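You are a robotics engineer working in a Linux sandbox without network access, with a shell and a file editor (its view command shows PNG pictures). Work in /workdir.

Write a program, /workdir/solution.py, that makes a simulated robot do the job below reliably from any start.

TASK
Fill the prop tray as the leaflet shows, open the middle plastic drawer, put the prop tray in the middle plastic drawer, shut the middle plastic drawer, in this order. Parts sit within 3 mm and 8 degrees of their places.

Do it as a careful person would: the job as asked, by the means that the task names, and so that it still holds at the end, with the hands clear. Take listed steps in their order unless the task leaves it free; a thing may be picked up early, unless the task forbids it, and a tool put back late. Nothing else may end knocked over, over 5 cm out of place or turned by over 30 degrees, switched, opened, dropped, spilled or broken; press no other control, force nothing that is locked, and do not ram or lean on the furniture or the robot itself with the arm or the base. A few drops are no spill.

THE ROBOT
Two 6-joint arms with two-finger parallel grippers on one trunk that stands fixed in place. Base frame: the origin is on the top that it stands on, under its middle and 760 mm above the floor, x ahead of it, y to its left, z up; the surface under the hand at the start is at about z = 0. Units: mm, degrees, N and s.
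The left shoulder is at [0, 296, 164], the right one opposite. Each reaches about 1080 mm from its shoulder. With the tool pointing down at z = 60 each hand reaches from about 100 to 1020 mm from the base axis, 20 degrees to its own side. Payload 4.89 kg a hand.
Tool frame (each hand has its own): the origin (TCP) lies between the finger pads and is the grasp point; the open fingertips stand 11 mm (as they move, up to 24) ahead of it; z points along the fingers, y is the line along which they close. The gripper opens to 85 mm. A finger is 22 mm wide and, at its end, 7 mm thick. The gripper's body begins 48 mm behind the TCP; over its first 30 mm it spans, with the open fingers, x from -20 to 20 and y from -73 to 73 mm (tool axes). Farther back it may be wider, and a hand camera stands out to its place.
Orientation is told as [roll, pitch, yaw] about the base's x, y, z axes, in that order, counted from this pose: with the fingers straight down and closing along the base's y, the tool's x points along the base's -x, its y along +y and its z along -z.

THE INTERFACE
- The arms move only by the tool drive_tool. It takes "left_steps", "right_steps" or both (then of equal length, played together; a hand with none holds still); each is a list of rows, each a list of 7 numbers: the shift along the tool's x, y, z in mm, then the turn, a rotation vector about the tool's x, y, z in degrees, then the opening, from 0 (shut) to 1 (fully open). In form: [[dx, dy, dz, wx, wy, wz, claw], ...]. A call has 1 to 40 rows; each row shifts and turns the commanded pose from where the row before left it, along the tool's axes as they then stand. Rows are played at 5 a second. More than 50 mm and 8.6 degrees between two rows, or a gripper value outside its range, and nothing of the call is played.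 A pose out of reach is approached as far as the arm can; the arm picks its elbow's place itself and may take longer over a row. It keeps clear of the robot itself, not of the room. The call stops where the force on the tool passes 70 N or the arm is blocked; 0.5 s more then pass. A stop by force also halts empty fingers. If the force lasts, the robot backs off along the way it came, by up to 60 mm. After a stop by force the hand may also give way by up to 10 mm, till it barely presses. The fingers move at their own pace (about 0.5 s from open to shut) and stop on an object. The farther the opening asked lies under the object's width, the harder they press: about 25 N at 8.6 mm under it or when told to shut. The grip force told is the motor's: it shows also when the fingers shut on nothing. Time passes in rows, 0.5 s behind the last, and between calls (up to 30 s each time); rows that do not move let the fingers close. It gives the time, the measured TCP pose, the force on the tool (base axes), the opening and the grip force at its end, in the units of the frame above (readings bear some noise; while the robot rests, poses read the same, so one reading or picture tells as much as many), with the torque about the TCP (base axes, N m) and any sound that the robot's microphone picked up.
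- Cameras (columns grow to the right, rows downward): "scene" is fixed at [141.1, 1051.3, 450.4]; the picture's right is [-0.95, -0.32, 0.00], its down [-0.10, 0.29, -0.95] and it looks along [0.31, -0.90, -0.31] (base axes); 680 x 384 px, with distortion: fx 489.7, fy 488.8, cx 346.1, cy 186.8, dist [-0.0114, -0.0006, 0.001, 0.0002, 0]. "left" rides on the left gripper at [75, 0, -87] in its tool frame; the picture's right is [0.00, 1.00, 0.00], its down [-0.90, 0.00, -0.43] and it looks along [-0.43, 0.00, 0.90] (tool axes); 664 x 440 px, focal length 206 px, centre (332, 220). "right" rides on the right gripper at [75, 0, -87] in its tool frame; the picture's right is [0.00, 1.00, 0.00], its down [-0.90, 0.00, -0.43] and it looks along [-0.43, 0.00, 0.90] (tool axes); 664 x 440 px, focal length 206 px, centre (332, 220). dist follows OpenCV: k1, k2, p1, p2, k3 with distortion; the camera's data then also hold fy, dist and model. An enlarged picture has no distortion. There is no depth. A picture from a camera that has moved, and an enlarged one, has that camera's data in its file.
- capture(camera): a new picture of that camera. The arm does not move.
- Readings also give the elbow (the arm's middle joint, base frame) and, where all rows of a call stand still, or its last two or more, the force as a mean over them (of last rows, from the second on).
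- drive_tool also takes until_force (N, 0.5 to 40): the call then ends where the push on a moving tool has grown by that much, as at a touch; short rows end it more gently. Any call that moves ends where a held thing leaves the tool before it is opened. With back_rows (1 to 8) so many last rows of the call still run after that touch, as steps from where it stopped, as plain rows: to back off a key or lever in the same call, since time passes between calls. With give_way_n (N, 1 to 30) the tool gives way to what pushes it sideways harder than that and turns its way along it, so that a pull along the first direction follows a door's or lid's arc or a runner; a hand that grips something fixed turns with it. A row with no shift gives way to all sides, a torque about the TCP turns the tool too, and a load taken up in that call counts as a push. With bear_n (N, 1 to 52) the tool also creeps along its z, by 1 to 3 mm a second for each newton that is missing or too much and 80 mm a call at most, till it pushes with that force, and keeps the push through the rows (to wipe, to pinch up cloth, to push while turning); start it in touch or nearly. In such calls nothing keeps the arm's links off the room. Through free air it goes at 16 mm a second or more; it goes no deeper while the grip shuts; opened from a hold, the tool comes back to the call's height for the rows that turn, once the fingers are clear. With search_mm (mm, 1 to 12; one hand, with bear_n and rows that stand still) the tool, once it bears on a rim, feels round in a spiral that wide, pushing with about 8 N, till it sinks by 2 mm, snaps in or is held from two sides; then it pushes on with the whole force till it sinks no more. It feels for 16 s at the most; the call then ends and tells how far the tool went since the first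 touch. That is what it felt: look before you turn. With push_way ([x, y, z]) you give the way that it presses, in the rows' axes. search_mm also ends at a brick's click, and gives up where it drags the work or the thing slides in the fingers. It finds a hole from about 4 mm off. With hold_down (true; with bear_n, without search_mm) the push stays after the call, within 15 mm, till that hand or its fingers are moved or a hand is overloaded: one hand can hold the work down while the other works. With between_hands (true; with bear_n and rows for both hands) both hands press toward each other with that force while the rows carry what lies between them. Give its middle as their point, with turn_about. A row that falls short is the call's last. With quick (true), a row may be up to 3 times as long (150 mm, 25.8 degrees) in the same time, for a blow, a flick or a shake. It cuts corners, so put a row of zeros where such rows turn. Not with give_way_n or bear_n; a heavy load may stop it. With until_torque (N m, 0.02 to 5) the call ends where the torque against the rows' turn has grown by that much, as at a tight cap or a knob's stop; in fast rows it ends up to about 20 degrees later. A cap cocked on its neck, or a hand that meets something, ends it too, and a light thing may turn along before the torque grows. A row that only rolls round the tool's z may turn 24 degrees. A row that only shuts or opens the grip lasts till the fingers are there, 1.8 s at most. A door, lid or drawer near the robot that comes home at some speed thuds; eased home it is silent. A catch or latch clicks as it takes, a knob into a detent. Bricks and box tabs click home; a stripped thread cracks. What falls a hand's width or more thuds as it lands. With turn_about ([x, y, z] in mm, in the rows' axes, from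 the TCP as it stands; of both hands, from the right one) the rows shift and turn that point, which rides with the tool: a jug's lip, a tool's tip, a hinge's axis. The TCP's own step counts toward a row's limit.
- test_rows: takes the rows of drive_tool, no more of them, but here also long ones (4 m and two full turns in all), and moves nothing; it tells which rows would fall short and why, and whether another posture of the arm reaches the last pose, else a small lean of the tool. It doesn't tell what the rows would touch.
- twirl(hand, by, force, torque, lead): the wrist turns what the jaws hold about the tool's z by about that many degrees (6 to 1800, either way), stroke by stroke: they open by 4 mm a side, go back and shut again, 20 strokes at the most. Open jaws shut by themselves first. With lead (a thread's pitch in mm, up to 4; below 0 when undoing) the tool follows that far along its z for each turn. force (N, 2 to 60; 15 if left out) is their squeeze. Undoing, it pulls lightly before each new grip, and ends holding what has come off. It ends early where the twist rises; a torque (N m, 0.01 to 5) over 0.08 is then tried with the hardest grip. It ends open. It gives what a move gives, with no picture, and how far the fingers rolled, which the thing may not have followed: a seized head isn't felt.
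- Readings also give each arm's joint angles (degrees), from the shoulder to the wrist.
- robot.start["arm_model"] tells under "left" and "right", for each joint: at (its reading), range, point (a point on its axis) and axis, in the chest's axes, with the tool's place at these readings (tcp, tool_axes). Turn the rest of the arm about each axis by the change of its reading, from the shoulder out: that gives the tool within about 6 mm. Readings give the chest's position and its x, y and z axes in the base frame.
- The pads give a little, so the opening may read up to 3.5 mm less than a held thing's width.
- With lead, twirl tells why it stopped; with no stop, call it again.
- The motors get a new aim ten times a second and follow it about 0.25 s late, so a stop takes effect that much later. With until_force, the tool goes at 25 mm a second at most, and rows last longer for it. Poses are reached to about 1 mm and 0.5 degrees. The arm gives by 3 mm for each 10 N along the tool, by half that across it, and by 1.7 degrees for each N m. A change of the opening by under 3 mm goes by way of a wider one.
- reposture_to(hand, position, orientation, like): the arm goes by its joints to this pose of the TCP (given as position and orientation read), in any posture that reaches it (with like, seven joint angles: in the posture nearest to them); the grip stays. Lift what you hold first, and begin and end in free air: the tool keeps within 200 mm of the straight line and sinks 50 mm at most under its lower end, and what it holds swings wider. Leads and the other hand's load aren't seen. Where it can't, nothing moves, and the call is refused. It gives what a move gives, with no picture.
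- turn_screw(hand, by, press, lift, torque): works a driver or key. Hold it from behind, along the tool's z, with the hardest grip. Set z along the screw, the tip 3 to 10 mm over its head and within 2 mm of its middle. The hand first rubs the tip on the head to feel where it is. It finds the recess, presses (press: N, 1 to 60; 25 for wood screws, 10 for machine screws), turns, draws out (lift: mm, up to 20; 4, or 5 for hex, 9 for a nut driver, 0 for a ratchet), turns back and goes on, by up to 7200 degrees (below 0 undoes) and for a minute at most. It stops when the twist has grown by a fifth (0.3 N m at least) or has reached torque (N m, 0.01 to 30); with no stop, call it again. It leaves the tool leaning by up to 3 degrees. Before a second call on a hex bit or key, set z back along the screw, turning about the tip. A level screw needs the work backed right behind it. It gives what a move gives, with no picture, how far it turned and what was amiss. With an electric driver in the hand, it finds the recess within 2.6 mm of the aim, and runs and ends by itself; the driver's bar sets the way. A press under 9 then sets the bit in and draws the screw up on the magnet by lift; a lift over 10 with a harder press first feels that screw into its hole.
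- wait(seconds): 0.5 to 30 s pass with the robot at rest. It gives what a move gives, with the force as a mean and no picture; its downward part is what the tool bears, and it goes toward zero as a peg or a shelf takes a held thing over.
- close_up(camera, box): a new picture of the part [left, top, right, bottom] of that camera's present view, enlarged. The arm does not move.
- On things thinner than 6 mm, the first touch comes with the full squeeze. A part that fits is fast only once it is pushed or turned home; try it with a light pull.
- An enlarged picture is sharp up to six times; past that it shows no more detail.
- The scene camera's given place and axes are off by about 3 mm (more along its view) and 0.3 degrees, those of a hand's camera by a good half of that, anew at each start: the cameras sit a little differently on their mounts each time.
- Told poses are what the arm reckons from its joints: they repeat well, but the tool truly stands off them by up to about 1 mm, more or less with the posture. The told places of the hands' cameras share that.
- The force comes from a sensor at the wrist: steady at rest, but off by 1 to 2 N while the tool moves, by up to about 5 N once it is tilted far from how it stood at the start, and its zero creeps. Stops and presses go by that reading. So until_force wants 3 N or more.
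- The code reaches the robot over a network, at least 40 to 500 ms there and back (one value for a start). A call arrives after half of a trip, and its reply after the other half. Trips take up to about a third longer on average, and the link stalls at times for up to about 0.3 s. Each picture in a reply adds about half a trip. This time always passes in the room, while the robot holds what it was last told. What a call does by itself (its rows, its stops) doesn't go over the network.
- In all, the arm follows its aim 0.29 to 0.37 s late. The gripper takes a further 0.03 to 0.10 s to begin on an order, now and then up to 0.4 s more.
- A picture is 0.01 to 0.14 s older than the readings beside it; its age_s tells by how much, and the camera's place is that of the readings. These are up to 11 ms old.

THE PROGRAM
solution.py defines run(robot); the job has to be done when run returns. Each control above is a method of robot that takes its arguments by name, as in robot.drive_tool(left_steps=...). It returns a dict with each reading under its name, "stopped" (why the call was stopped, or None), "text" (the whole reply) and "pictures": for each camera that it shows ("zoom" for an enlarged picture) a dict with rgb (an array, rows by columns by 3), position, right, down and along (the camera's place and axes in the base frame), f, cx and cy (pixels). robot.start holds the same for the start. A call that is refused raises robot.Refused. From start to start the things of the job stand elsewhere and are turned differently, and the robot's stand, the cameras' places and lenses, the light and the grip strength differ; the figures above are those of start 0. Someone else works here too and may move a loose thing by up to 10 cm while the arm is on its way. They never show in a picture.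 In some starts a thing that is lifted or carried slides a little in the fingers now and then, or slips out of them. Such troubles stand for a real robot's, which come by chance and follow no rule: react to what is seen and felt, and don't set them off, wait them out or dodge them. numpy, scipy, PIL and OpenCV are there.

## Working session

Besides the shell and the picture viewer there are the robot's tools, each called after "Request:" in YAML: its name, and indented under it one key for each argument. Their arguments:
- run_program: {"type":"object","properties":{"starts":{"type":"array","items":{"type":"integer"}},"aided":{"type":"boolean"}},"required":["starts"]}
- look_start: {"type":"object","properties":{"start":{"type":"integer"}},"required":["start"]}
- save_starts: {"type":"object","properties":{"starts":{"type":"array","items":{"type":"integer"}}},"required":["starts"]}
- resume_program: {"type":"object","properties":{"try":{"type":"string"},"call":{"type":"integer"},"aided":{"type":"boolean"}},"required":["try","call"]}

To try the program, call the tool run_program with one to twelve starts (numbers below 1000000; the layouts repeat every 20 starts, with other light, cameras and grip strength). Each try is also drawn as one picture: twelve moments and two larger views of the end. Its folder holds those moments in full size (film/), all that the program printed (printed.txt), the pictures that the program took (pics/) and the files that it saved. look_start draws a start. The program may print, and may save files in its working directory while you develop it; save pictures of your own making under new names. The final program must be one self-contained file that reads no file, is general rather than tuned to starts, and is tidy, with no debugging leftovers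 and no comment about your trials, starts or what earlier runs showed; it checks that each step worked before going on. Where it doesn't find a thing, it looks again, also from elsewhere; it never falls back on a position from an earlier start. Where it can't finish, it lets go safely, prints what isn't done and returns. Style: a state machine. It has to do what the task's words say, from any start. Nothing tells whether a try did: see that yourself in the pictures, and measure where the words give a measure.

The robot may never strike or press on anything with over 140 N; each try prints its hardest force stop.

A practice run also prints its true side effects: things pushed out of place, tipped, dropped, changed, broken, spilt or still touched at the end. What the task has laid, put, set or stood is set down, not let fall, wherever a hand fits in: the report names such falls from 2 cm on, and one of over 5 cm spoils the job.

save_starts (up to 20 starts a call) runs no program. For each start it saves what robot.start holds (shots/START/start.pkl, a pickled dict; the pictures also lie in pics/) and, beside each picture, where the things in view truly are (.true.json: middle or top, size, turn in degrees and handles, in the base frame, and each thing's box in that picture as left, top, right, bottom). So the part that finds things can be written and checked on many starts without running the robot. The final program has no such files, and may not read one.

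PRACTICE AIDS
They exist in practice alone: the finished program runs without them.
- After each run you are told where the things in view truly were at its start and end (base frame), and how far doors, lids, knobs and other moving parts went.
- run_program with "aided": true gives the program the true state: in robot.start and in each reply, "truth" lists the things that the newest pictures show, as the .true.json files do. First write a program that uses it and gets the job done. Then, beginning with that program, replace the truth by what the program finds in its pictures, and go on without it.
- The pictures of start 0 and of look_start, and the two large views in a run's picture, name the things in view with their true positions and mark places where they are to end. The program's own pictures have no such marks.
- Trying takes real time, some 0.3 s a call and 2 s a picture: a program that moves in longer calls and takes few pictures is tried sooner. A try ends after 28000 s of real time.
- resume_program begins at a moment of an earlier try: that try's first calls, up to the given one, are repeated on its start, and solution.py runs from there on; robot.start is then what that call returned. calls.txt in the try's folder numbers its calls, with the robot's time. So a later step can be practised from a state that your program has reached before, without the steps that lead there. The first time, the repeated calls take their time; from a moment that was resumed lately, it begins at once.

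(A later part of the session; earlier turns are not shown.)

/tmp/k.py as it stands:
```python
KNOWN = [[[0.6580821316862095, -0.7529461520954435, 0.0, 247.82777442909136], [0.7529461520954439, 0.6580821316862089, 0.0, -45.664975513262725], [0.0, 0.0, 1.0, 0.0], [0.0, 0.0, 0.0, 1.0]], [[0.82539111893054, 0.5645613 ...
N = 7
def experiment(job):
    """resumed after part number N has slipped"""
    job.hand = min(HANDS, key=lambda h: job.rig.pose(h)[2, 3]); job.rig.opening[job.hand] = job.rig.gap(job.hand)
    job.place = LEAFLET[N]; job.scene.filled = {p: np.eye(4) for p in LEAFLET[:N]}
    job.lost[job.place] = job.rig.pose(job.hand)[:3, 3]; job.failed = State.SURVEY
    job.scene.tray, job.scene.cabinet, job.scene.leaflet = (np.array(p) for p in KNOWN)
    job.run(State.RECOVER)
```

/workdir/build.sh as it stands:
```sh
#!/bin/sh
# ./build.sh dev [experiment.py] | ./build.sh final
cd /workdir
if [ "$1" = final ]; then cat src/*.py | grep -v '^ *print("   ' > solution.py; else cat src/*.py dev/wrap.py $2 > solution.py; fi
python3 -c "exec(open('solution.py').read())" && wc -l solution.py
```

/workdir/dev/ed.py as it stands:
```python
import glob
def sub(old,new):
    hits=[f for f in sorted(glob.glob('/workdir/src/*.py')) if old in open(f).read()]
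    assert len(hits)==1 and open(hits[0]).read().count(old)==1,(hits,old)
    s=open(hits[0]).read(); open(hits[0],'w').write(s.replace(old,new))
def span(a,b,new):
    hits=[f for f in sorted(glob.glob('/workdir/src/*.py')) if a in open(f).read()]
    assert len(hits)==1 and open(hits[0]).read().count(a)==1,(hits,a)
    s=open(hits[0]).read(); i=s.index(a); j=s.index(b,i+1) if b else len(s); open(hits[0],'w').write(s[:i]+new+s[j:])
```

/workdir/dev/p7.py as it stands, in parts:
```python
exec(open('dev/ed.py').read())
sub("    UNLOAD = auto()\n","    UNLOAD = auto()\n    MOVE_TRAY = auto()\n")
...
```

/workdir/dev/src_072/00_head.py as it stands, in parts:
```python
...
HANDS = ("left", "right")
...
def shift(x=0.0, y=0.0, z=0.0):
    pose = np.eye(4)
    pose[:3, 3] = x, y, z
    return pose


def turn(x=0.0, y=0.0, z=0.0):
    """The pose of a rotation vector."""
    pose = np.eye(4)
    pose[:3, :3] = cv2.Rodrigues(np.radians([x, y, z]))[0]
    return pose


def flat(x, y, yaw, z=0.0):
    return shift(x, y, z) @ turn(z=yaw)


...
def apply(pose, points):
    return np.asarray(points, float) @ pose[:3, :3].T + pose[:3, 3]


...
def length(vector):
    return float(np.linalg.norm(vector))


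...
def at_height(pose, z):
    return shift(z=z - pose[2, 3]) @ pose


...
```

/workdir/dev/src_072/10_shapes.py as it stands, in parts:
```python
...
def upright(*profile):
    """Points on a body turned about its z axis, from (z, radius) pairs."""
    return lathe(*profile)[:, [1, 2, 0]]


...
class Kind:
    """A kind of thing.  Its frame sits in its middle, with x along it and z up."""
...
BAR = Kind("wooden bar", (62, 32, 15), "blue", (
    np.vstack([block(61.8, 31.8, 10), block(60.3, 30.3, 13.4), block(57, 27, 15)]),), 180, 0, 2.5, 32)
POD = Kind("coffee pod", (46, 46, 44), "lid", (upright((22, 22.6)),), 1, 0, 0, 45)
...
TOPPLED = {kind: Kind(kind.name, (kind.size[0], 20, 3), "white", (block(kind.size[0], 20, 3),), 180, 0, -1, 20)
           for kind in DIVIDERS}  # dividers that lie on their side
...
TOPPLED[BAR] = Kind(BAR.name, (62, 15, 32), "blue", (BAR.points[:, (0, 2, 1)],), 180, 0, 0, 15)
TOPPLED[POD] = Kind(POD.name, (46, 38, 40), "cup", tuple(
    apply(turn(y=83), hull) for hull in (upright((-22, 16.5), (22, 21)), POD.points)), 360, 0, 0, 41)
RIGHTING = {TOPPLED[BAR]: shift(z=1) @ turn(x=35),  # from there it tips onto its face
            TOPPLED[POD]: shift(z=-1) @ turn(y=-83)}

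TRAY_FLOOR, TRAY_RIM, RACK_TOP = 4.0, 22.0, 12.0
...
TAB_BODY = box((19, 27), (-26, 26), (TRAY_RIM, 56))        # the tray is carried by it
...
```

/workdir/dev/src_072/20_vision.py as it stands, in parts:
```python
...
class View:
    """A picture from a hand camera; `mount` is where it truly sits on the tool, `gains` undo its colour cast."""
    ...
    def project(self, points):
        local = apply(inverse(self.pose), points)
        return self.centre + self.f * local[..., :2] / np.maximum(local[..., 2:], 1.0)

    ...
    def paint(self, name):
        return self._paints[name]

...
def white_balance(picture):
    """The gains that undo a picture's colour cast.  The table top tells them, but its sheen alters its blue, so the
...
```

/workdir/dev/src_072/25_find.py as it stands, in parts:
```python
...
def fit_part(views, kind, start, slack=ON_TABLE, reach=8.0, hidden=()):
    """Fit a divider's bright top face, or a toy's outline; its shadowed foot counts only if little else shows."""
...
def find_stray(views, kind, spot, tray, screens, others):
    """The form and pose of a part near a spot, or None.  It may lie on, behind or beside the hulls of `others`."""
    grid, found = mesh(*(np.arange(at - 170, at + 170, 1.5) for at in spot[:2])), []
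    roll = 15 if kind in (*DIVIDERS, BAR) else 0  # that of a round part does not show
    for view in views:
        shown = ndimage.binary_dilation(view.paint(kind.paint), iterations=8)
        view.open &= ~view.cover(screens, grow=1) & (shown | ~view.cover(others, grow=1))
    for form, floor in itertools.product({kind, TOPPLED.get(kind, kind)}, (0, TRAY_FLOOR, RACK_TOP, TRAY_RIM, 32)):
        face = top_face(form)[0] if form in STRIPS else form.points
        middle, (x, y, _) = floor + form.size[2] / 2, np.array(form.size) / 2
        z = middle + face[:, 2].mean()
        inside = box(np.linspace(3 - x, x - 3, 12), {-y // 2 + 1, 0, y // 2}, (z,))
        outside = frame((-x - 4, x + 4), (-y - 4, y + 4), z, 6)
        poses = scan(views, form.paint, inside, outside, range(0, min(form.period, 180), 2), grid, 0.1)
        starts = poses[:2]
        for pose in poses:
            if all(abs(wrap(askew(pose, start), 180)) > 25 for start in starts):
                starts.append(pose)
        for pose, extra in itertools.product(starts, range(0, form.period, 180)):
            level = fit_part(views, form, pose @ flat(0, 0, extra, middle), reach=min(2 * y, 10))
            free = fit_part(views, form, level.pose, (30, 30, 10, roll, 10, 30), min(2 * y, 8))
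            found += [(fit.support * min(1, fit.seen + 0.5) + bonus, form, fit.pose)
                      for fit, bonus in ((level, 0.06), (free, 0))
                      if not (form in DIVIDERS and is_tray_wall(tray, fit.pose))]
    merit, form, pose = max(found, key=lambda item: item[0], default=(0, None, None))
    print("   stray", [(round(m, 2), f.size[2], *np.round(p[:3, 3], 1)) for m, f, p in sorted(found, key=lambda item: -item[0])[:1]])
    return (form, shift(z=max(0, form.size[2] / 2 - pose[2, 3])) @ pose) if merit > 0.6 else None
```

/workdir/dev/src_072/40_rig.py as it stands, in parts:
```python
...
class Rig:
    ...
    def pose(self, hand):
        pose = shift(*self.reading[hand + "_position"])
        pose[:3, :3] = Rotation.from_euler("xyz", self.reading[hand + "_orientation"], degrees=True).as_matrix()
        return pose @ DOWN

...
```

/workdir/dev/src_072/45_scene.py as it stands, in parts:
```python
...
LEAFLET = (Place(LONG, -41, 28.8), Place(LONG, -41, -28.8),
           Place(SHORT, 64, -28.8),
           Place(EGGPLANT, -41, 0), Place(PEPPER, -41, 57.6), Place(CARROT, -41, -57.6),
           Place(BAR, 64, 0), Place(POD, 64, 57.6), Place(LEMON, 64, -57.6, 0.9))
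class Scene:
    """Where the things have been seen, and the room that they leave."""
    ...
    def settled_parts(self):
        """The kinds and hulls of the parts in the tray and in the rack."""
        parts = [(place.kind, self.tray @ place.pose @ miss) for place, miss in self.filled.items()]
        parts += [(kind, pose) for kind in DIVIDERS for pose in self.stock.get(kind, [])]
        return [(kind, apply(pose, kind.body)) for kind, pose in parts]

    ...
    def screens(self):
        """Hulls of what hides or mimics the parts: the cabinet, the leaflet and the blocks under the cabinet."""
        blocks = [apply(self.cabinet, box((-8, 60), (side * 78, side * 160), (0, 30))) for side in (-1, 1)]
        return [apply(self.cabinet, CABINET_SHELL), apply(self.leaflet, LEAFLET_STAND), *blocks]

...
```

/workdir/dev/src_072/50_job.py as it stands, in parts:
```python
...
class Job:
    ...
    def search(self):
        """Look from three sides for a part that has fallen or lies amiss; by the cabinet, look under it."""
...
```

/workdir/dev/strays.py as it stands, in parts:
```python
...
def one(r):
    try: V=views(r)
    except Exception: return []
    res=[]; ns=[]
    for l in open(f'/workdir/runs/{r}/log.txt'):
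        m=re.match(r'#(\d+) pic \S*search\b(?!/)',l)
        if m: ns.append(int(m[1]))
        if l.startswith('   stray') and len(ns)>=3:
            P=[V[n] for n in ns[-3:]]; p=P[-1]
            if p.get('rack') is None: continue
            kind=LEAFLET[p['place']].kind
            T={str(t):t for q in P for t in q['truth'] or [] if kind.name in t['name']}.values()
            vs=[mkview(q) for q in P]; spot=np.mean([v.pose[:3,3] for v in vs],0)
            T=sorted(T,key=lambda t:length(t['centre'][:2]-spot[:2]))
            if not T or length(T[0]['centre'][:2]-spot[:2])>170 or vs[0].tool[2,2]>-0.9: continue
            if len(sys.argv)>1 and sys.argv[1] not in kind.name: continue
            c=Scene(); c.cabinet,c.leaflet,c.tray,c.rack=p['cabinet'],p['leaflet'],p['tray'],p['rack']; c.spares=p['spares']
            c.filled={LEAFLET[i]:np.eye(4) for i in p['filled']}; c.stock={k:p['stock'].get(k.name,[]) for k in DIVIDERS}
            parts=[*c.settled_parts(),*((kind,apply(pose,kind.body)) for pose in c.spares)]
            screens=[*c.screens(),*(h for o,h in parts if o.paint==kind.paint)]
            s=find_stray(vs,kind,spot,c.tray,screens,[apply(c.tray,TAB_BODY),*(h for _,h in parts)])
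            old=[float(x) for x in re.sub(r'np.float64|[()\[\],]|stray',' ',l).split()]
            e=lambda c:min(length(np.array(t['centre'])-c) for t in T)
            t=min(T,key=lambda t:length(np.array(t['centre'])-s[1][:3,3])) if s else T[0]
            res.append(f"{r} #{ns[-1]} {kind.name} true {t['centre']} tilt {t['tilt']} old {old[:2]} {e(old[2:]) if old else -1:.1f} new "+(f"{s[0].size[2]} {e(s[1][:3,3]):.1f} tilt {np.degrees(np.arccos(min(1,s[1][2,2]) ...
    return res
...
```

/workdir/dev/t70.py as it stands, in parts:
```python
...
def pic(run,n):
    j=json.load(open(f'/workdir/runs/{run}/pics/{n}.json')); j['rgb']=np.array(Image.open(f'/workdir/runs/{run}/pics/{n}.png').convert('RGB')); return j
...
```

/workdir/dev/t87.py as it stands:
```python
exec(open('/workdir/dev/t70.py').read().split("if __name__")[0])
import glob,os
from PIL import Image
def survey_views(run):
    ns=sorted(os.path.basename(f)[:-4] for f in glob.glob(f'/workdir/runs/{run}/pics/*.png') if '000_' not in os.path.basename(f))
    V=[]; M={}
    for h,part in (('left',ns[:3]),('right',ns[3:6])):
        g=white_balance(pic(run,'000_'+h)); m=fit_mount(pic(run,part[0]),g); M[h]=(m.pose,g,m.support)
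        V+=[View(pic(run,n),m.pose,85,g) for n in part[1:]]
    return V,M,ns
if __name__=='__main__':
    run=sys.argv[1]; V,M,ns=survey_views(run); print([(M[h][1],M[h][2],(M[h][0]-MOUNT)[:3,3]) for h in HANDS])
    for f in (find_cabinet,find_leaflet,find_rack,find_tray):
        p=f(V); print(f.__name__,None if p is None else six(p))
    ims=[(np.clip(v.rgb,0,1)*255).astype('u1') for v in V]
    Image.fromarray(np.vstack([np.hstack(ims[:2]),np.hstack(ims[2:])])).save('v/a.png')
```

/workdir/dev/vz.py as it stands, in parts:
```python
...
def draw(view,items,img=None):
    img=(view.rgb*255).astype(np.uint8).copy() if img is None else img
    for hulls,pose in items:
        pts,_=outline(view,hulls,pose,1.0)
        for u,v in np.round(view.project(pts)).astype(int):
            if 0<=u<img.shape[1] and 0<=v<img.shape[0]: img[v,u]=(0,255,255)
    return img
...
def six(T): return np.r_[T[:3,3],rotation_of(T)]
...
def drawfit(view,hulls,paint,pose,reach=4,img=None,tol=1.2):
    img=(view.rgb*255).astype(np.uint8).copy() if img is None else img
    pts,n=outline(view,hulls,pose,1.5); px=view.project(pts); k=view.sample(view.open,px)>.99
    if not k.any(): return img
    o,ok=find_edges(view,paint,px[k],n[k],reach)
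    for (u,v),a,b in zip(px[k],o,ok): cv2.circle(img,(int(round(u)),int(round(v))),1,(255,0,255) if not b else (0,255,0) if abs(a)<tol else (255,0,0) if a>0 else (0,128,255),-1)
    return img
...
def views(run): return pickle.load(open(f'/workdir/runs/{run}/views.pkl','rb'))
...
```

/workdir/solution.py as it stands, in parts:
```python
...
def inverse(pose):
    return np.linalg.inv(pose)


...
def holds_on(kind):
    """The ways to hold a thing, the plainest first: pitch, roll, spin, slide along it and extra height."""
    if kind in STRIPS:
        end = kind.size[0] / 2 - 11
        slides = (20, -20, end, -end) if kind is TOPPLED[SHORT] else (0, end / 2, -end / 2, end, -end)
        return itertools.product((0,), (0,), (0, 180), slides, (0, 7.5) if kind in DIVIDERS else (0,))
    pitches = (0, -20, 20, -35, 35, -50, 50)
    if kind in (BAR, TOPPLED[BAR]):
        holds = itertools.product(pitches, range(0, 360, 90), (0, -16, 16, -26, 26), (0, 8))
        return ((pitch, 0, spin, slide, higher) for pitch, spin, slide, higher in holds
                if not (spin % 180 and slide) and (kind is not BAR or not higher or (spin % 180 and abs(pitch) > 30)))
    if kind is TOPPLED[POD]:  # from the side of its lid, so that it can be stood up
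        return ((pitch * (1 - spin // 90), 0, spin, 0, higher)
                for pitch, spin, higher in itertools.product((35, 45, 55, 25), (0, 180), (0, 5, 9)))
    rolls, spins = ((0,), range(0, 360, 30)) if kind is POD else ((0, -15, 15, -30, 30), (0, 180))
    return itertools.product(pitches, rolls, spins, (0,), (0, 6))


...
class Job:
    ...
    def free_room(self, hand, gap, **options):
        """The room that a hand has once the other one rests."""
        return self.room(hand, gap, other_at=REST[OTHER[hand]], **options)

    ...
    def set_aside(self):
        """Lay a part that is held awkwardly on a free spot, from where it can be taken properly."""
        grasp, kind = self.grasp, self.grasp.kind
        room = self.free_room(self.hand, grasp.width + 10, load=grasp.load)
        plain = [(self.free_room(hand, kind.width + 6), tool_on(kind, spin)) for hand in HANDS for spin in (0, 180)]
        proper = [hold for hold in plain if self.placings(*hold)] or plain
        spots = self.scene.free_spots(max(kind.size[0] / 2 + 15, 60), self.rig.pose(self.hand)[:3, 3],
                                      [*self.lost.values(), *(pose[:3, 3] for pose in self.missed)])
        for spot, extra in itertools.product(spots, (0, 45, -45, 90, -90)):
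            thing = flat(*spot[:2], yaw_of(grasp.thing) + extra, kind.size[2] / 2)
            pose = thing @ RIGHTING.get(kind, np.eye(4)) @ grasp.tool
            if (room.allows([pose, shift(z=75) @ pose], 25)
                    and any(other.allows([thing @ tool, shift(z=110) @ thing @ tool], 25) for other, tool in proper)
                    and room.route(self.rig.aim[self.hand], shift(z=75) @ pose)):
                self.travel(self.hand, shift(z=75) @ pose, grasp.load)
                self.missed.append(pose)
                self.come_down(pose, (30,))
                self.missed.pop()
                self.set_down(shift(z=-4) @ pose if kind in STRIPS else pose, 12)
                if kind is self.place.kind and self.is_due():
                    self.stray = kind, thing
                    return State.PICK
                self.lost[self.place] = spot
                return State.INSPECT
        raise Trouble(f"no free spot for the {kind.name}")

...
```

```bash
cd /workdir && cat > /tmp/e.py <<'EOF'
exec(open('dev/ed.py').read())
sub('''TOPPLED[POD] = Kind(POD.name, (46, 38, 40), "cup", tuple(
    apply(turn(y=83), hull) for hull in (upright((-22, 16.5), (22, 21)), POD.points)), 360, 0, 0, 41)
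RIGHTING = {TOPPLED[BAR]: shift(z=1) @ turn(x=35),  # from there it tips onto its face
            TOPPLED[POD]: shift(z=-1) @ turn(y=-83)}
''','''POD_BODY = (upright((-22, 16.5), (22, 21)), POD.points)
TOPPLED[POD] = Kind(POD.name, (46, 38, 40), "cup", tuple(apply(turn(y=83), hull) for hull in POD_BODY), 360, 0, 0, 41)
UPTURNED = Kind(POD.name, POD.size, "pale", tuple(apply(turn(y=180), hull) for hull in POD_BODY), 1, 0, -6, 39)
RIGHTING = {TOPPLED[BAR]: shift(z=1) @ turn(x=35),  # from there it tips onto its face
            TOPPLED[POD]: shift(z=-1) @ turn(y=-83),
            UPTURNED: shift(z=-3) @ turn(y=-97)}    # it is laid on its side first
''')
sub('''    for form, floor in itertools.product({kind, TOPPLED.get(kind, kind)}, (0, TRAY_FLOOR, RACK_TOP, TRAY_RIM, 32)):
''','''    forms = [form for form in (kind, *TOPPLED.values(), UPTURNED) if form.name == kind.name]
    for form, floor in itertools.product(forms, (0, TRAY_FLOOR, RACK_TOP, TRAY_RIM, 32)):
''')
EOF
python3 /tmp/e.py; sed -n 1,30p dev/t70.py; sed -n 1,45p src/25_find.py; sed -n '/^def fit_outline/,$p' src/20_vision.py
```

```text
exec(open('/workdir/dev/vz.py').read())
import json,sys
from PIL import Image
def pic(run,n):
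    j=json.load(open(f'/workdir/runs/{run}/pics/{n}.json')); j['rgb']=np.array(Image.open(f'/workdir/runs/{run}/pics/{n}.png').convert('RGB')); return j
if __name__=='__main__':
    run='058_start2011'
    m={'left':fit_mount(pic(run,'005_zoom')),'right':fit_mount(pic(run,'013_zoom'))}
    print({h:(f.support,six(inverse(MOUNT)@f.pose)) for h,f in m.items()})
    V=[View(pic(run,n),m[n.split('_')[1]].pose) for n in ('006_left','009_left','014_right','016_right','019_right')]
    for name,f,vs in (('cab',find_cabinet,V[:4]),('cab5',find_cabinet,V),('leaf',find_leaflet,V[:4]),('rack',find_rack,V[:4]),('tray',find_tray,V[:4])):
        r=f(vs); print(name,None if r is None else six(r))
    rows=[np.hstack([(v.rgb*255).astype('u1'),*[np.repeat(v.paint(p)[...,None],3,2).astype('u1')*255 for p in ('wood','slate')]]) for v in V[:4]]
    Image.fromarray(np.vstack(rows)).resize((1494,1320)).save('/workdir/v/a.png')
# ---------------------------------------------------------------- finding things

def mesh(xs, ys):
    return box(xs, ys, (0,)).reshape(len(xs), len(ys), 3)


CELL = 5.0
GRID = mesh(np.arange(40, 1100, CELL), np.arange(-900, 900, CELL))  # the table top


def chart(views, paint, z, grid):
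    """A map from above: where the point at height z shows the paint in every view that sees it."""
    shown, seen = np.ones(grid.shape[:2], np.float32), np.zeros(grid.shape[:2], bool)
    for view in views:
        pixels = view.project(grid + z * UP)
        visible = view.sample(view.open, pixels) > 0.99
        shown = np.where(visible, np.minimum(shown, view.sample(view.paint(paint), pixels)), shown)
        seen |= visible
    return np.where(seen, shown, np.float32(0.5))


def frame(xs, ys, z, count=5):
    """Points round a level rectangle."""
    return np.vstack([box(np.linspace(*xs, count), ys, (z,)), box(xs, np.linspace(*ys, count)[1:-1], (z,))])


def scan(views, paint, inside, outside, yaws, grid=GRID, least=0.3):
    """Poses that put the inside points on the paint and the outside points off it, the likeliest first."""
    probes = [(point, 1 / len(inside)) for point in inside] + [(point, -1 / len(outside)) for point in outside]
    rim, cell, (rows, columns) = 90, length(grid[1, 0] - grid[0, 0]), grid.shape[:2]
    charts = {z: np.pad(chart(views, paint, z, grid), rim) for z in {point[2] for point, _ in probes}}
    found = []
    for yaw in yaws:
        score, spin = np.zeros((rows, columns), np.float32), turn(z=yaw)
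        for point, weight in probes:
            i, j = np.round(apply(spin, point)[:2] / cell).astype(int) + rim
            score += weight * charts[point[2]][i:i + rows, j:j + columns]
        best = np.unravel_index(score.argmax(), score.shape)
        found.append((score[best], flat(*grid[best][:2], yaw)))
    return [pose for score, pose in sorted(found, key=lambda item: -item[0]) if score > least]


def best_fit(views, hulls, paint, starts, least, **options):
    """The pose that fits best from any of the starts, or None if its support is under `least`."""
    fits = [fit_outline(views, hulls, paint, start, **options) for start in starts]
def fit_outline(views, hulls, paint, start, slack=ON_TABLE, reach=8.0, hidden=(), within=0.8, above=-np.inf):
    """Move a shape from its start pose until its outline lies on the edges in the views.

    Left out are the parts that the `hidden` hulls cover and those lower than `above` in the shape's frame.
    """
    scale = np.array(slack, float) * (1, 1, 1, *np.radians([1, 1, 1]))
    usable = [view.open & ~view.cover(hidden, grow=2) for view in views]
    pose, total, support, seen = start, np.zeros(6), 0.0, 0.0
    for span in np.geomspace(reach, 1.5 * within, 5).repeat(2):
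        slopes, misses, weights, good, visible, count = [], [], [], 0, 0, 0
        for view, mask in zip(views, usable):
            points, normals = outline(view, hulls, pose)
            pixels = view.project(points)
            count += len(points)
            keep = np.minimum(view.sample(mask, pixels - 4 * normals), view.sample(mask, pixels + 4 * normals)) > 0.99
            keep &= apply(inverse(pose), points)[:, 2] > above
            if not keep.any():
                continue
            points, normals, pixels = points[keep], normals[keep], pixels[keep]
            local = apply(inverse(view.pose), points)
            grain = np.maximum(local[:, 2], 20) / view.f
            offsets, found = find_edges(view, paint, pixels, normals, max(span / np.median(grain), 2.5))
            found &= view.sample(mask, pixels + (offsets[:, None] + 2) * normals) > 0.99
            outward = np.column_stack([normals, -np.sum(normals * local[:, :2], axis=1) / (grain * view.f)])
            outward = outward @ view.pose[:3, :3].T @ pose[:3, :3]
            miss = offsets * grain
            slopes.append(np.hstack([outward, np.cross(apply(inverse(pose), points), outward)]) * scale)
            misses.append(miss)
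            weights.append(found / (1 + (miss / np.maximum(span / 3, 0.7 * grain)) ** 2) ** 2 / (0.3 + grain ** 2))
            good += np.sum(found & (np.abs(miss) < np.maximum(within, 1.2 * grain)))
            visible += len(points)
        if visible < 8:
            return Fit(pose, 0.0, 0.0)
        slopes, misses, weights = np.vstack(slopes), np.hstack(misses), np.hstack(weights)
        step = np.linalg.solve((slopes.T * weights) @ slopes + np.eye(6), (slopes.T * weights) @ misses - total)
        total += step
        pose = pose @ shift(*(step * scale)[:3]) @ turn(*np.degrees(step * scale)[3:])
        support, seen = good / visible, visible / count
    return Fit(pose, float(support), float(seen))


FINGER_BOX = [202, 190, 462, 362]  # the part of a hand camera's view that shows the open fingers


def fit_mount(picture, gains=(1, 1, 1)):
    """Where a camera truly sits on its tool, from a picture of the open fingers."""
    view = View(picture, gains=gains)
    backs = [box((-8, 16), (side * 49, side * 70), (-2, -30)) for side in (-1, 1)]
    view.open = ~view.cover(backs, view.tool)
    view.open[int(view.project(apply(view.tool, (0, 0, -18)))[1]):] = False
    fit = fit_outline([view], finger_pads(FULL_GAP), "finger", view.tool, (3, 3, 3, 0, 0, 0.3), 5, within=0.3)
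    return Fit(inverse(fit.pose) @ view.pose, fit.support, fit.seen)
```

```bash
cd /workdir && cat dev/vz.py | head -30; cat > dev/t92.py <<'EOF'
# find_stray on all recorded pod searches
exec(open('/workdir/dev/t87.py').read().split("if __name__==")[0])
import re,time
def cases():
    V,M,ns=survey_views('073_start6007'); sc=Scene(); sc.cabinet,sc.leaflet,sc.rack,sc.tray=[f(V) for f in (find_cabinet,find_leaflet,find_rack,find_tray)]
    sc.filled={p:np.eye(4) for p in LEAFLET[:7]}; sc.views=V
    yield '073_6007',sc,lambda:[View(pic('073_start6007',n+'_zoom'),M['left'][0],85,M['left'][1]) for n in ('249','251','253')],np.array([450,330,0.])
    for f in sorted(glob.glob('runs/*/log.txt')):
        run=f.split('/')[1]
        if int(run[:3])<40 or 'pic' not in (t:=open(f).read()) or not re.search(r'stray \[\([\d.]+, 4[04],|stray \[\]',t): continue
        P=[(n,p) for n,p in views(run).items() if p['who'].endswith('search') and p.get('place')==7]
        for i in range(0,len(P)-2,3):
            ps=[p for n,p in P[i:i+3]]; q=ps[-1]; sc=Scene(); sc.cabinet,sc.leaflet,sc.rack,sc.tray=q['cabinet'],q['leaflet'],q['rack'],q['tray']
            sc.filled={LEAFLET[k]:np.eye(4) for k in q['filled']}; sc.spares=q['spares']
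            mk=lambda ps=ps:[View(p,p['mount'],min(max(p['gap'],0),85),p.get('gains') if p.get('gains') is not None else (1,1,1)) for p in ps]
            spot=np.mean([v.pose[:3,3] for v in mk()],axis=0)*(1,1,0)
            yield f"{run}#{P[i][0]} {[(t['centre'],t.get('tilt')) for t in q['truth'] or [] if 'pod' in t['name']]}",sc,mk,spot
def stray(sc,vs,spot):
    parts=[*sc.settled_parts(),*((POD,apply(p,POD.body)) for p in sc.spares)]
    return find_stray(vs,POD,spot,sc.tray,[*sc.screens(),*(h for o,h in parts if o.paint=='lid')],[apply(sc.tray,TAB_BODY),*(h for _,h in parts)])
if __name__=='__main__':
    for name,sc,mk,spot in cases():
        print(name); t=time.time(); stray(sc,mk(),spot)
EOF
sed -i 's/sorted(found, key=lambda item: -item\[0\])\[:1\]\])/[max((i for i in found if i[1] is f), key=lambda item: item[0]) for f in forms if any(i[1] is f for i in found)]])/' src/25_find.py; grep -n '"   stray' src/25_find.py; time python3 dev/t92.py 2>&1 | sed 's/np.float64//g'
```

```text
import glob as _g
for _f in sorted(_g.glob('/workdir/src/*.py')): exec(compile(open(_f).read(),_f,'exec'))
exec(open('/workdir/dev/dl.py').read())
np.set_printoptions(precision=2,suppress=True,linewidth=220)
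def draw(view,items,img=None):
    img=(view.rgb*255).astype(np.uint8).copy() if img is None else img
    for hulls,pose in items:
        pts,_=outline(view,hulls,pose,1.0)
        for u,v in np.round(view.project(pts)).astype(int):
            if 0<=u<img.shape[1] and 0<=v<img.shape[0]: img[v,u]=(0,255,255)
    return img
def tpose(t,z=None): return flat(*t['centre'][:2],t['yaw'],t['centre'][2] if z is None else z)
def six(T): return np.r_[T[:3,3],rotation_of(T)]
STARTS=sorted({int(f.split('start')[1].split('/')[0]) for f in _g.glob('/workdir/runs/*_start*/data.pkl')})
def drawfit(view,hulls,paint,pose,reach=4,img=None,tol=1.2):
    img=(view.rgb*255).astype(np.uint8).copy() if img is None else img
    pts,n=outline(view,hulls,pose,1.5); px=view.project(pts); k=view.sample(view.open,px)>.99
    if not k.any(): return img
    o,ok=find_edges(view,paint,px[k],n[k],reach)
    for (u,v),a,b in zip(px[k],o,ok): cv2.circle(img,(int(round(u)),int(round(v))),1,(255,0,255) if not b else (0,255,0) if abs(a)<tol else (255,0,0) if a>0 else (0,128,255),-1)
    return img
def mounts(D): return {h:fit_mount(D[h+'_fing1']).pose for h in HANDS}
KINDS={'carrot':CARROT,'eggplant':EGGPLANT,'lemon':LEMON,'pod':POD,'pepper':PEPPER,'bar':BAR}
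def cabpose(T):
    d=[t for t in T if t['name']=='middle plastic drawer'][0]; i=[t for t in T if t['name']=='middle plastic drawer inside']
    v=np.array(d['centre'][:2])-d['handles'][0][:2]
    return flat(*d['handles'][0][:2],np.degrees(np.arctan2(v[1],v[0])))
def shot_truth(s):
    import json
    out=[]
219:    print("   stray", [(round(m, 2), f.size[2], *np.round(p[:3, 3], 1)) for m, f, p in [max((i for i in found if i[1] is f), key=lambda item: item[0]) for f in forms if any(i[1] is f for i in found)]])
073_6007
   stray [(0.06, 44, (593.5), (173.5), (22.0)), (0.42, 40, (499.1), (406.9), (20.0)), (0.85, 44, (496.6), (408.2), (26.0))]
042_start62#380 [([-14.0, 85.0, 20.0], 83)]
   stray [(0.06, 44, (31.8), (218.6), (22.0)), (0.32, 40, (203.0), (-58.1), (52.0)), (0.44, 44, (240.7), (-32.3), (64.8))]
042_start70#443 [([496.0, -83.0, 20.0], 83), ([300.0, 378.0, 22.0], 0)]
   stray [(0.46, 44, (271.2), (-71.2), (34.5)), (0.88, 40, (495.4), (-83.0), (24.0)), (0.44, 44, (494.7), (-82.4), (27.6))]
052_start44#19 [([520.0, -402.0, 22.0], 0), ([269.0, 73.0, 31.0], 58)]
   stray [(0.42, 44, (343.2), (-4.0), (44.3)), (0.96, 40, (269.8), (72.9), (31.6)), (0.39, 44, (267.4), (68.1), (26.0))]
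052_start44#263 [([520.0, -402.0, 22.0], 0), ([355.0, 121.0, 22.0], 0)]
   stray [(1.02, 44, (355.7), (119.7), (22.0)), (0.45, 40, (357.8), (122.4), (24.0)), (0.38, 44, (256.4), (66.0), (76.7))]
052_start44#279 [([520.0, -402.0, 22.0], 0), ([414.0, 48.0, 22.0], 0)]
   stray [(1.03, 44, (414.7), (46.9), (22.0)), (0.45, 40, (256.5), (64.8), (11.5)), (0.36, 44, (260.2), (73.5), (44.0))]
053_start78#280 [([466.0, -393.0, 22.0], 0), ([197.0, 4.0, 26.0], 0)]
   stray [(1.05, 44, (197.9), (4.9), (26.0)), (0.43, 40, (196.6), (4.0), (32.0)), (0.16, 44, (243.4), (116.0), (63.4))]
054_start84#198 [([520.0, -402.0, 22.0], 0), ([338.0, 43.0, 20.0], 83)]
   stray [(0.6, 44, (193.8), (-25.2), (22.0)), (0.91, 40, (338.6), (43.3), (20.0)), (0.43, 44, (334.1), (42.5), (26.0))]
054_start84#210 [([520.0, -402.0, 22.0], 0), ([338.0, 43.0, 20.0], 83)]
   stray [(0.06, 44, (478.1), (-110.4), (22.0)), (0.96, 40, (339.0), (43.6), (20.0)), (0.41, 44, (258.8), (47.6), (35.1))]
054_start84#222 [([520.0, -402.0, 22.0], 0), ([338.0, 43.0, 20.0], 83)]
   stray [(0.51, 44, (190.3), (-32.1), (34.0)), (0.97, 40, (338.8), (43.8), (20.0)), (0.4, 44, (335.8), (-28.6), (22.0))]
054_start84#234 [([520.0, -402.0, 22.0], 0), ([338.0, 43.0, 20.0], 83)]
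   stray [(0.53, 44, (264.8), (-106.2), (26.7)), (0.97, 40, (338.9), (43.8), (20.0)), (0.48, 44, (336.5), (41.2), (34.0))]
054_start84#251 [([520.0, -402.0, 22.0], 0), ([339.0, 45.0, 20.0], 83)]
   stray [(0.43, 44, (279.4), (-102.8), (50.4)), (0.95, 40, (338.7), (44.2), (21.7)), (0.42, 44, (256.1), (48.4), (23.9))]
054_start84#275 [([520.0, -402.0, 22.0], 0), ([310.0, 166.0, 22.0], 0)]
   stray [(1.06, 44, (309.3), (165.8), (22.0)), (0.42, 40, (311.1), (167.9), (20.0)), (0.31, 44, (243.6), (32.6), (22.0))]
054_start86#348 [([361.0, 23.0, 31.0], 55), ([303.0, 447.0, 22.0], 0)]
   stray [(0.37, 44, (249.8), (-37.2), (22.0)), (0.71, 40, (359.3), (22.0), (29.6)), (0.39, 44, (354.3), (29.3), (34.0))]
054_start86#420 [([352.0, -110.0, 20.0], 83), ([303.0, 447.0, 22.0], 0)]
   stray [(0.24, 44, (282.5), (-19.8), (67.6)), (0.89, 40, (351.3), (-110.6), (20.0)), (0.48, 44, (352.9), (-111.0), (28.2))]
054_start86#449 [([352.0, -113.0, 20.0], 83), ([303.0, 447.0, 22.0], 0)]
   stray [(0.31, 44, (347.9), (-164.5), (34.0)), (0.96, 40, (351.8), (-113.7), (22.4)), (0.6, 44, (350.1), (-115.3), (28.3))]
054_start86#466 [([353.0, -112.0, 20.0], 83), ([303.0, 447.0, 22.0], 0)]
   stray [(0.4, 44, (346.4), (-175.6), (31.5)), (0.97, 40, (352.6), (-111.5), (21.2)), (0.38, 44, (360.5), (-107.7), (13.2))]
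054_start86#479 [([353.0, -112.0, 20.0], 83), ([303.0, 447.0, 22.0], 0)]
   stray [(0.57, 44, (369.5), (-182.1), (13.5)), (0.97, 40, (352.6), (-111.6), (20.0)), (0.47, 44, (352.2), (-112.2), (34.0))]
054_start86#496 [([357.0, -116.0, 20.0], 83), ([303.0, 447.0, 22.0], 0)]
   stray [(0.18, 44, (221.2), (41.1), (34.0)), (0.94, 40, (355.4), (-115.8), (24.0)), (0.65, 44, (354.6), (-117.1), (25.5))]
054_start86#506 [([357.0, -116.0, 20.0], 83), ([303.0, 447.0, 22.0], 0)]
   stray [(0.39, 44, (346.4), (-175.4), (32.6)), (0.98, 40, (355.8), (-115.7), (21.8)), (0.37, 44, (358.0), (-110.7), (26.0))]
054_start86#519 [([357.0, -116.0, 20.0], 83), ([303.0, 447.0, 22.0], 0)]
   stray [(0.65, 44, (370.4), (-182.4), (14.3)), (1.0, 40, (356.0), (-115.7), (20.0)), (0.48, 44, (355.4), (-115.7), (34.0))]
054_start86#544 [([357.0, -116.0, 20.0], 83), ([303.0, 447.0, 22.0], 0)]
   stray [(0.32, 44, (355.5), (-175.1), (27.4)), (0.94, 40, (356.5), (-116.4), (20.0)), (0.62, 44, (356.1), (-117.2), (23.2))]
054_start86#576 [([356.0, -110.0, 20.0], 83), ([303.0, 447.0, 22.0], 0)]
   stray [(0.24, 44, (351.4), (-164.8), (26.0)), (0.96, 40, (356.3), (-111.0), (21.4)), (0.37, 44, (361.7), (-108.6), (22.0))]
054_start86#592 [([347.0, -79.0, 20.0], 83), ([303.0, 447.0, 22.0], 0)]
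   stray [(0.33, 44, (364.1), (-173.0), (27.0)), (1.02, 40, (346.3), (-79.0), (20.0)), (0.5, 44, (342.1), (-83.0), (35.9))]
054_start86#616 [([221.0, -148.0, 22.0], 0), ([303.0, 447.0, 22.0], 0)]
   stray [(1.03, 44, (219.6), (-149.5), (22.0)), (0.43, 40, (221.1), (-151.4), (32.0)), (0.37, 44, (331.5), (14.0), (39.4))]
055_start86#42 [([360.0, 23.0, 31.0], 54), ([303.0, 447.0, 22.0], 0)]
   stray [(0.28, 44, (178.0), (-120.7), (34.0)), (0.83, 40, (357.9), (21.6), (31.6)), (0.34, 44, (254.7), (-28.1), (34.0))]
055_start86#115 [([369.0, -77.0, 22.0], 0), ([303.0, 447.0, 22.0], 0)]
   stray [(1.06, 44, (368.6), (-77.9), (22.0)), (0.39, 40, (367.8), (-79.7), (24.0)), (0.43, 44, (354.4), (24.5), (34.0))]
056_start84#19 [([520.0, -402.0, 22.0], 0), ([338.0, 43.0, 20.0], 83)]
   stray [(0.53, 44, (253.7), (-107.2), (34.0)), (0.85, 40, (337.9), (43.3), (20.0)), (0.46, 44, (333.9), (44.5), (22.0))]
056_start84#42 [([520.0, -402.0, 22.0], 0), ([310.0, 136.0, 22.0], 0)]
   stray [(1.04, 44, (309.4), (135.5), (22.0)), (0.44, 40, (309.8), (137.9), (24.0)), (0.36, 44, (341.2), (-24.0), (27.3))]
068_start2011#195 [([567.0, -558.0, 22.0], 0), ([247.0, 280.0, 22.0], 0)]
   stray [(1.06, 44, (567.7), (-558.1), (22.0)), (0.43, 40, (573.7), (-560.6), (20.0)), (0.06, 44, (651.2), (-691.4), (22.0))]
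real	5m1.663s
user	5m0.254s
sys	0m1.184s
```

```bash
cd /workdir && cat > /tmp/e.py <<'EOF'
exec(open('dev/ed.py').read())
sub('''    rolls, spins = ((0,), range(0, 360, 30)) if kind is POD''','''    if kind is UPTURNED:  # from any side, so that it can be tipped over
        return itertools.product((45, -45, 55, -55, 35, -35), (0,), range(0, 360, 30), (0,), (0, 6))
    rolls, spins = ((0,), range(0, 360, 30)) if kind is POD''')
sub('''        grasp, kind = self.grasp, self.grasp.kind
        room = self.free_room(self.hand, grasp.width + 10, load=grasp.load)
''','''        grasp, kind = self.grasp, self.grasp.kind
        if kind is UPTURNED:  # it is round: its frame is chosen with x toward the hand
            spin = turn(z=np.degrees(np.arctan2(-grasp.tool[1, 2], -grasp.tool[0, 2])))
            grasp = replace(grasp, thing=grasp.thing @ spin, tool=inverse(spin) @ grasp.tool)
        room = self.free_room(self.hand, grasp.width + 10, load=grasp.load)
''')
EOF
python3 /tmp/e.py; cat > dev/t93.py <<'EOF'
exec(open('/workdir/dev/t92.py').read().split("if __name__=='__main__':\n    for name")[0])
name,sc,mk,spot=next(cases())
print('N=7; KNOWN=',[np.round(p,4).tolist() for p in (sc.tray,sc.cabinet,sc.leaflet)])
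EOF
python3 dev/t93.py | tail -1 > /tmp/k.py; cat /tmp/k.py dev/e25.py > dev/e26.py; cat dev/e26.py; ./build.sh dev dev/e26.py
```

```text
N=7; KNOWN= [[[0.9637, -0.2669, 0.0, 315.7232], [0.2669, 0.9637, 0.0, 57.7695], [0.0, 0.0, 1.0, 0.0], [0.0, 0.0, 0.0, 1.0]], [[0.4814, 0.8765, 0.0, 714.1831], [-0.8765, 0.4814, 0.0, -317.7517], [0.0, 0.0, 1.0, 0.0], [0.0, 0.0, 0.0, 1.0]], [[0.9972, -0.0749, 0.0, 554.9327], [0.0749, 0.9972, 0.0, 419.2035], [0.0, 0.0, 1.0, 0.0], [0.0, 0.0, 0.0, 1.0]]]
def experiment(job):
    """resumed after part number N has slipped"""
    job.hand = min(HANDS, key=lambda h: job.rig.pose(h)[2, 3]); job.rig.opening[job.hand] = job.rig.gap(job.hand)
    job.place = LEAFLET[N]; job.scene.filled = {p: np.eye(4) for p in LEAFLET[:N]}
    job.lost[job.place] = job.rig.pose(job.hand)[:3, 3]; job.failed = State.SURVEY
    job.scene.tray, job.scene.cabinet, job.scene.leaflet = (np.array(p) for p in KNOWN)
    job.run(State.RECOVER)
2214 solution.py
```

```bash
cd /workdir && python3 - <<'EOF' > /tmp/g.py
import sys; sys.argv=['x']
exec(open('/workdir/dev/t70.py').read().split("if __name__")[0])
print('GAINS=',{h:np.round(white_balance(pic('073_start6007','000_'+h)),3).tolist() for h in HANDS})
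EOF
cat /tmp/g.py; cat /tmp/k.py /tmp/g.py dev/e25.py | sed 's/    job.run(State.RECOVER)/    job.scene.cabinet = None; job.rig.gains = GAINS; job.run(State.RECOVER)/' > dev/e26.py; ./build.sh dev dev/e26.py
```

```text
GAINS= {'left': [0.974, 1.0, 1.066], 'right': [0.93, 1.0, 1.031]}
2215 solution.py
```

Request:
resume_program:
  try: "073_start6007"
  call: 205
  aided: true

```text
start 6007: the program ran to its end; ended at 559 s after 72 calls; force stops 0; side effects: none; picture: runs/074_start6007/film.png
truly, at the start (base frame, mm): prop tray middle [313.0, 56.0, 28.0], turned 16.0 degrees; long divider middle [480.0, 65.0, 22.0], turned -90.0 degrees; long divider middle [525.0, 65.0, 22.0], turned -90.0 degrees; short divider middle [570.0, 65.0, 22.0], turned -90.0 degrees; toy carrot middle [330.0, -389.0, 20.0], turned -48.0 degrees; toy eggplant middle [249.0, -205.0, 16.0], turned 171.0 degrees; toy pepper middle [603.0, -158.0, 22.0], turned 144.0 degrees; toy lemon middle [321.0, -528.0, 25.0], turned 107.0 degrees; flat wooden bar middle [658.0, 125.0, 8.0], turned 45.0 degrees; coffee pod middle [497.0, -488.0, 22.0], turned 30.0 degrees; toy carrot middle [413.0, 462.0, 20.0], turned -176.0 degrees; toy eggplant middle [305.0, 203.0, 16.0], turned 1.0 degrees; toy lemon middle [297.0, 401.0, 25.0], turned -75.0 degrees; coffee pod middle [483.0, 391.0, 22.0], turned -165.0 degrees; middle plastic drawer middle [810.0, -465.0, 136.0], slid to 0.0 (shut 0.0, open 210.0); middle plastic drawer inside top [792.0, -421.0, 122.0], turned -157.0 degrees
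truly, at the end (base frame, mm): 
truly, parts that move: middle plastic drawer slides from 0 (shut) to 210 (open) mm: 0 at the start, 0 to 0 on the way, 0 at the end
SET_ASIDE: no free spot for the coffee pod
SET_ASIDE: no free spot for the coffee pod
SET_ASIDE: no free spot for the coffee pod
SET_ASIDE: no free spot for the coffee pod
SET_ASIDE: no free spot for the coffee pod
SET_ASIDE: no free spot for the coffee pod
SET_ASIDE: no free spot for the coffee pod
SET_ASIDE: no free spot for the coffee pod
SET_ASIDE: no free spot for the coffee pod
SET_ASIDE: no free spot for the coffee pod
SET_ASIDE: no free spot for the coffee pod
SET_ASIDE: no free spot for the coffee pod
SET_ASIDE: no free spot for the coffee pod
SET_ASIDE: no free spot for the coffee pod
SET_ASIDE: no free spot for the coffee pod
SET_ASIDE: no free spot for the coffee pod
SET_ASIDE: no free spot for the coffee pod
SET_ASIDE: no free spot for the coffee pod
SET_ASIDE: no free spot for the coffee pod
SET_ASIDE: no free spot for the coffee pod
SET_ASIDE: no free spot for the coffee pod
SET_ASIDE: no free spot for the coffee pod
SET_ASIDE: no free spot for the coffee pod
SET_ASIDE: no free spot for the coffee pod
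SET_ASIDE: no free spot for the coffee pod
SET_ASIDE: no free spot for the coffee pod
SET_ASIDE: no free spot for the coffee pod
SET_ASIDE: no free spot for the coffee pod
SET_ASIDE: no free spot for the coffee pod
SET_ASIDE: no free spot for the coffee pod
SET_ASIDE: no free spot for the coffee pod
SET_ASIDE: no free spot for the coffee pod
SET_ASIDE: no free spot for the coffee pod
Not done: the coffee pod is not in its place; the lemon is not in its place; the tray is not in the drawer
```

```bash
cd /workdir && grep -v "^#.* pic" runs/074_start6007/log.txt | sed 's/np.float64//g' | cut -c1-210 | sed -n 22,60p
```

```text
     off [ 0.4  0.4 -0.1  0.  -0.1  0.1]
#16 387.6 iment/survey/look_down_front/hover/bring_camera/bring/travel r n11  [748.3, -379.9, 374.7] [-0.2, -0.1, -61.1] F [-1.0, -0.2, -0.7] T [0.01, -0.13, 0.0] gap 84.8 0.0 
     off [-0.2 -0.1 -0.3 -0.2  0.1  0.2]
   state INSPECT
#18 394.9 experiment/inspect/go_over_tray/bring/travel r n21  [332.5, 17.8, 160.6] [0.2, -0.1, -61.1] F [-0.8, -0.4, -0.2] T [0.05, -0.13, -0.01] gap 84.8 0.1 
     off [-0.3  0.2  0.6  0.  -0.2  0. ]
   tray [-2.37 -0.36 -0.63  1.    0.86]
   sits wooden bar [ 0.15 -0.77 -0.15  0.98]
   sits carrot [-0.62 -0.78  0.32  0.99]
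   sits pepper [-0.42  0.52 -0.16  0.92]
   sits eggplant [0.71 0.35 0.04 0.98]
   sits short divider [-0.05  0.43  0.34  0.98]
   sits long divider [-0.04  0.33 -0.03  0.99]
   sits long divider [ 0.05 -0.11  0.    0.99]
   state SEARCH
#20 398.1 experiment/search/hover/bring_camera/bring/travel r n10  [527.6, 188.9, 199.0] [0.1, -0.1, -61.1] F [-0.7, 0.4, 0.0] T [-0.06, -0.11, 0.0] gap 84.8 0.0 
     off [ 0.2 -0.1 -1.  -0.  -0.1 -0. ]
#22 403.7 experiment/search/hover/bring_camera/bring/park/travel r n23  [400.3, -379.9, 400.1] [-0.2, -0.2, 0.0] F [0.2, -0.4, -1.0] T [0.06, 0.04, 0.01] gap 84.8 0.1 
     off [ 0.3  0.1  0.1 -0.2 -0.2 -0. ]
#23 406.6 experiment/search/hover/bring_camera/bring/travel l n11  [568.9, 303.9, 199.9] [0.3, 0.0, -61.2] F [0.2, 0.0, -0.1] T [0.01, 0.04, -0.01] gap 85.3 0.0 
     off [ 0.   1.  -0.1  0.1 -0.3 -0.1]
#25 409.0 experiment/search/hover/bring_camera/bring/travel l n7  [449.4, 282.2, 200.5] [0.3, 0.0, -61.2] F [0.4, 0.2, 0.3] T [-0.01, 0.08, -0.02] gap 85.3 0.0 
     off [-0.1  0.3  0.5  0.1 -0.3 -0.1]
   rack [-1.91 -3.32  0.63  0.2 ]
   stray [(0.2, 44, (536.6), (481.4), (54.0)), (0.41, 40, (501.8), (410.3), (24.0)), (0.68, 44, (497.7), (407.5), (26.0))]
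   state PICK
   grasp coffee pod left 137 False 59 [498. 407.  26.] [-5. -8. 14.]
#27 422.3 experiment/pick/bring/travel l n22  [465.5, 367.1, 99.8] [0.2, -35.0, 52.0] F [0.8, -1.0, 0.9] T [0.04, 0.14, 0.1] gap 85.3 0.1 
     off [-0.3  0.5 -0.2  0.1  0.1  0.1]
   sight [-3.02 -4.36 -0.34  1.  ]
#29 424.1 experiment/pick l n4  [465.9, 368.4, 90.1] [0.2, -34.9, 51.9] F [1.1, -0.9, 1.0] T [0.04, 0.19, 0.12] gap 59.2 0.0 
     off [-0.4 -0.   0.1  0.   0.2  0.4]
#30 427.4 experiment/pick/feel_to l n13 {'until_force': 5.0} [488.4, 395.5, 40.2] [0.2, -35.0, 51.4] F [0.8, -0.8, 1.0] T [0.0, 0.15, 0.11] gap 59.2 0.0 
     off [ 0.3 -0.5  0.5  0.1  0.1 -0.1]
#31 428.7 experiment/pick/grip l n2  [488.1, 395.8, 40.3] [0.2, -35.0, 51.4] F [0.9, -0.3, 1.6] T [0.0, 0.17, 0.09] gap 38.0 41.0 
     off [-0.1 -0.   0.4  0.1  0.1 -0.1]
#32 429.8 experiment/pick l n2  [488.0, 395.8, 50.7] [0.2, -35.0, 51.4] F [0.8, -0.5, 0.4] T [0.02, 0.14, 0.08] gap 38.0 40.6 
     off [-0.1 -0.2 -1.   0.1  0.1 -0.1]
#33 431.6 experiment/pick l n5  [462.8, 364.0, 110.3] [0.2, -35.0, 51.4] F [0.5, -0.3, 0.4] T [0.0, 0.12, 0.05] gap 38.0 40.8 
```

```bash
cd /workdir && cat > dev/t94.py <<'EOF'
exec(open('/workdir/dev/t70.py').read().split("if __name__")[0])
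P=[p for n,p in views('074_start6007').items() if p['who'].endswith(('search','sight'))][:4]
V=[View(p,p['mount'],85,p['gains']) for p in P]
print([t for t in P[-1]['truth'] if 'pod' in t['name']][-1]['centre'])
T=flat(498,408,0,22); ims=[]
for v in V:
    c=v.project(T[:3,3]).round().astype(int); r=int(45*v.f/length(v.pose[:3,3]-T[:3,3]))
    a=drawfit(v,UPTURNED.hulls,'pale',T) if 0 else draw(v,[(UPTURNED.hulls,T)]); b=np.repeat(v.paint('pale')[...,None],3,2).astype('u1')*255; b=draw(v,[(UPTURNED.hulls,T)],b//2)
    ims.append(np.vstack([np.array(Image.fromarray(x).crop((c[0]-r,c[1]-r,c[0]+r,c[1]+r)).resize((330,330),0)) for x in (a,b)]))
    print(c,[(round(f.support,2),round(f.seen,2),six(f.pose)[:3]) for z in (22,26) for f in [fit_part([v],UPTURNED,at_height(T,z))]])
print([(round(f.support,2),round(f.seen,2),six(f.pose)[:3]) for z in (22,26) for f in [fit_part(V[:3],UPTURNED,at_height(T,z))]])
Image.fromarray(np.hstack(ims)).save('v/a.png')
EOF
python3 dev/t94.py
```

```text
[498.0, 408.0, 22.0]
[473 -92] [(0.0, 0.0, array([498., 408.,  22.])), (0.0, 0.0, array([498., 408.,  26.]))]
[411 119] [(1.0, 0.37, array([497.39, 409.03,  22.  ])), (1.0, 0.38, array([498.17, 408.19,  26.  ]))]
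[416 175] [(0.89, 0.45, array([499.  , 408.44,  22.  ])), (1.0, 0.44, array([497.53, 407.12,  26.  ]))]
[345 241] [(0.53, 0.6, array([500.37, 410.78,  22.  ])), (0.63, 0.58, array([493.99, 403.43,  26.  ]))]
[(0.75, 0.21, array([497.81, 409.08,  22.  ])), (0.9, 0.21, array([497.67, 407.46,  26.  ]))]
```

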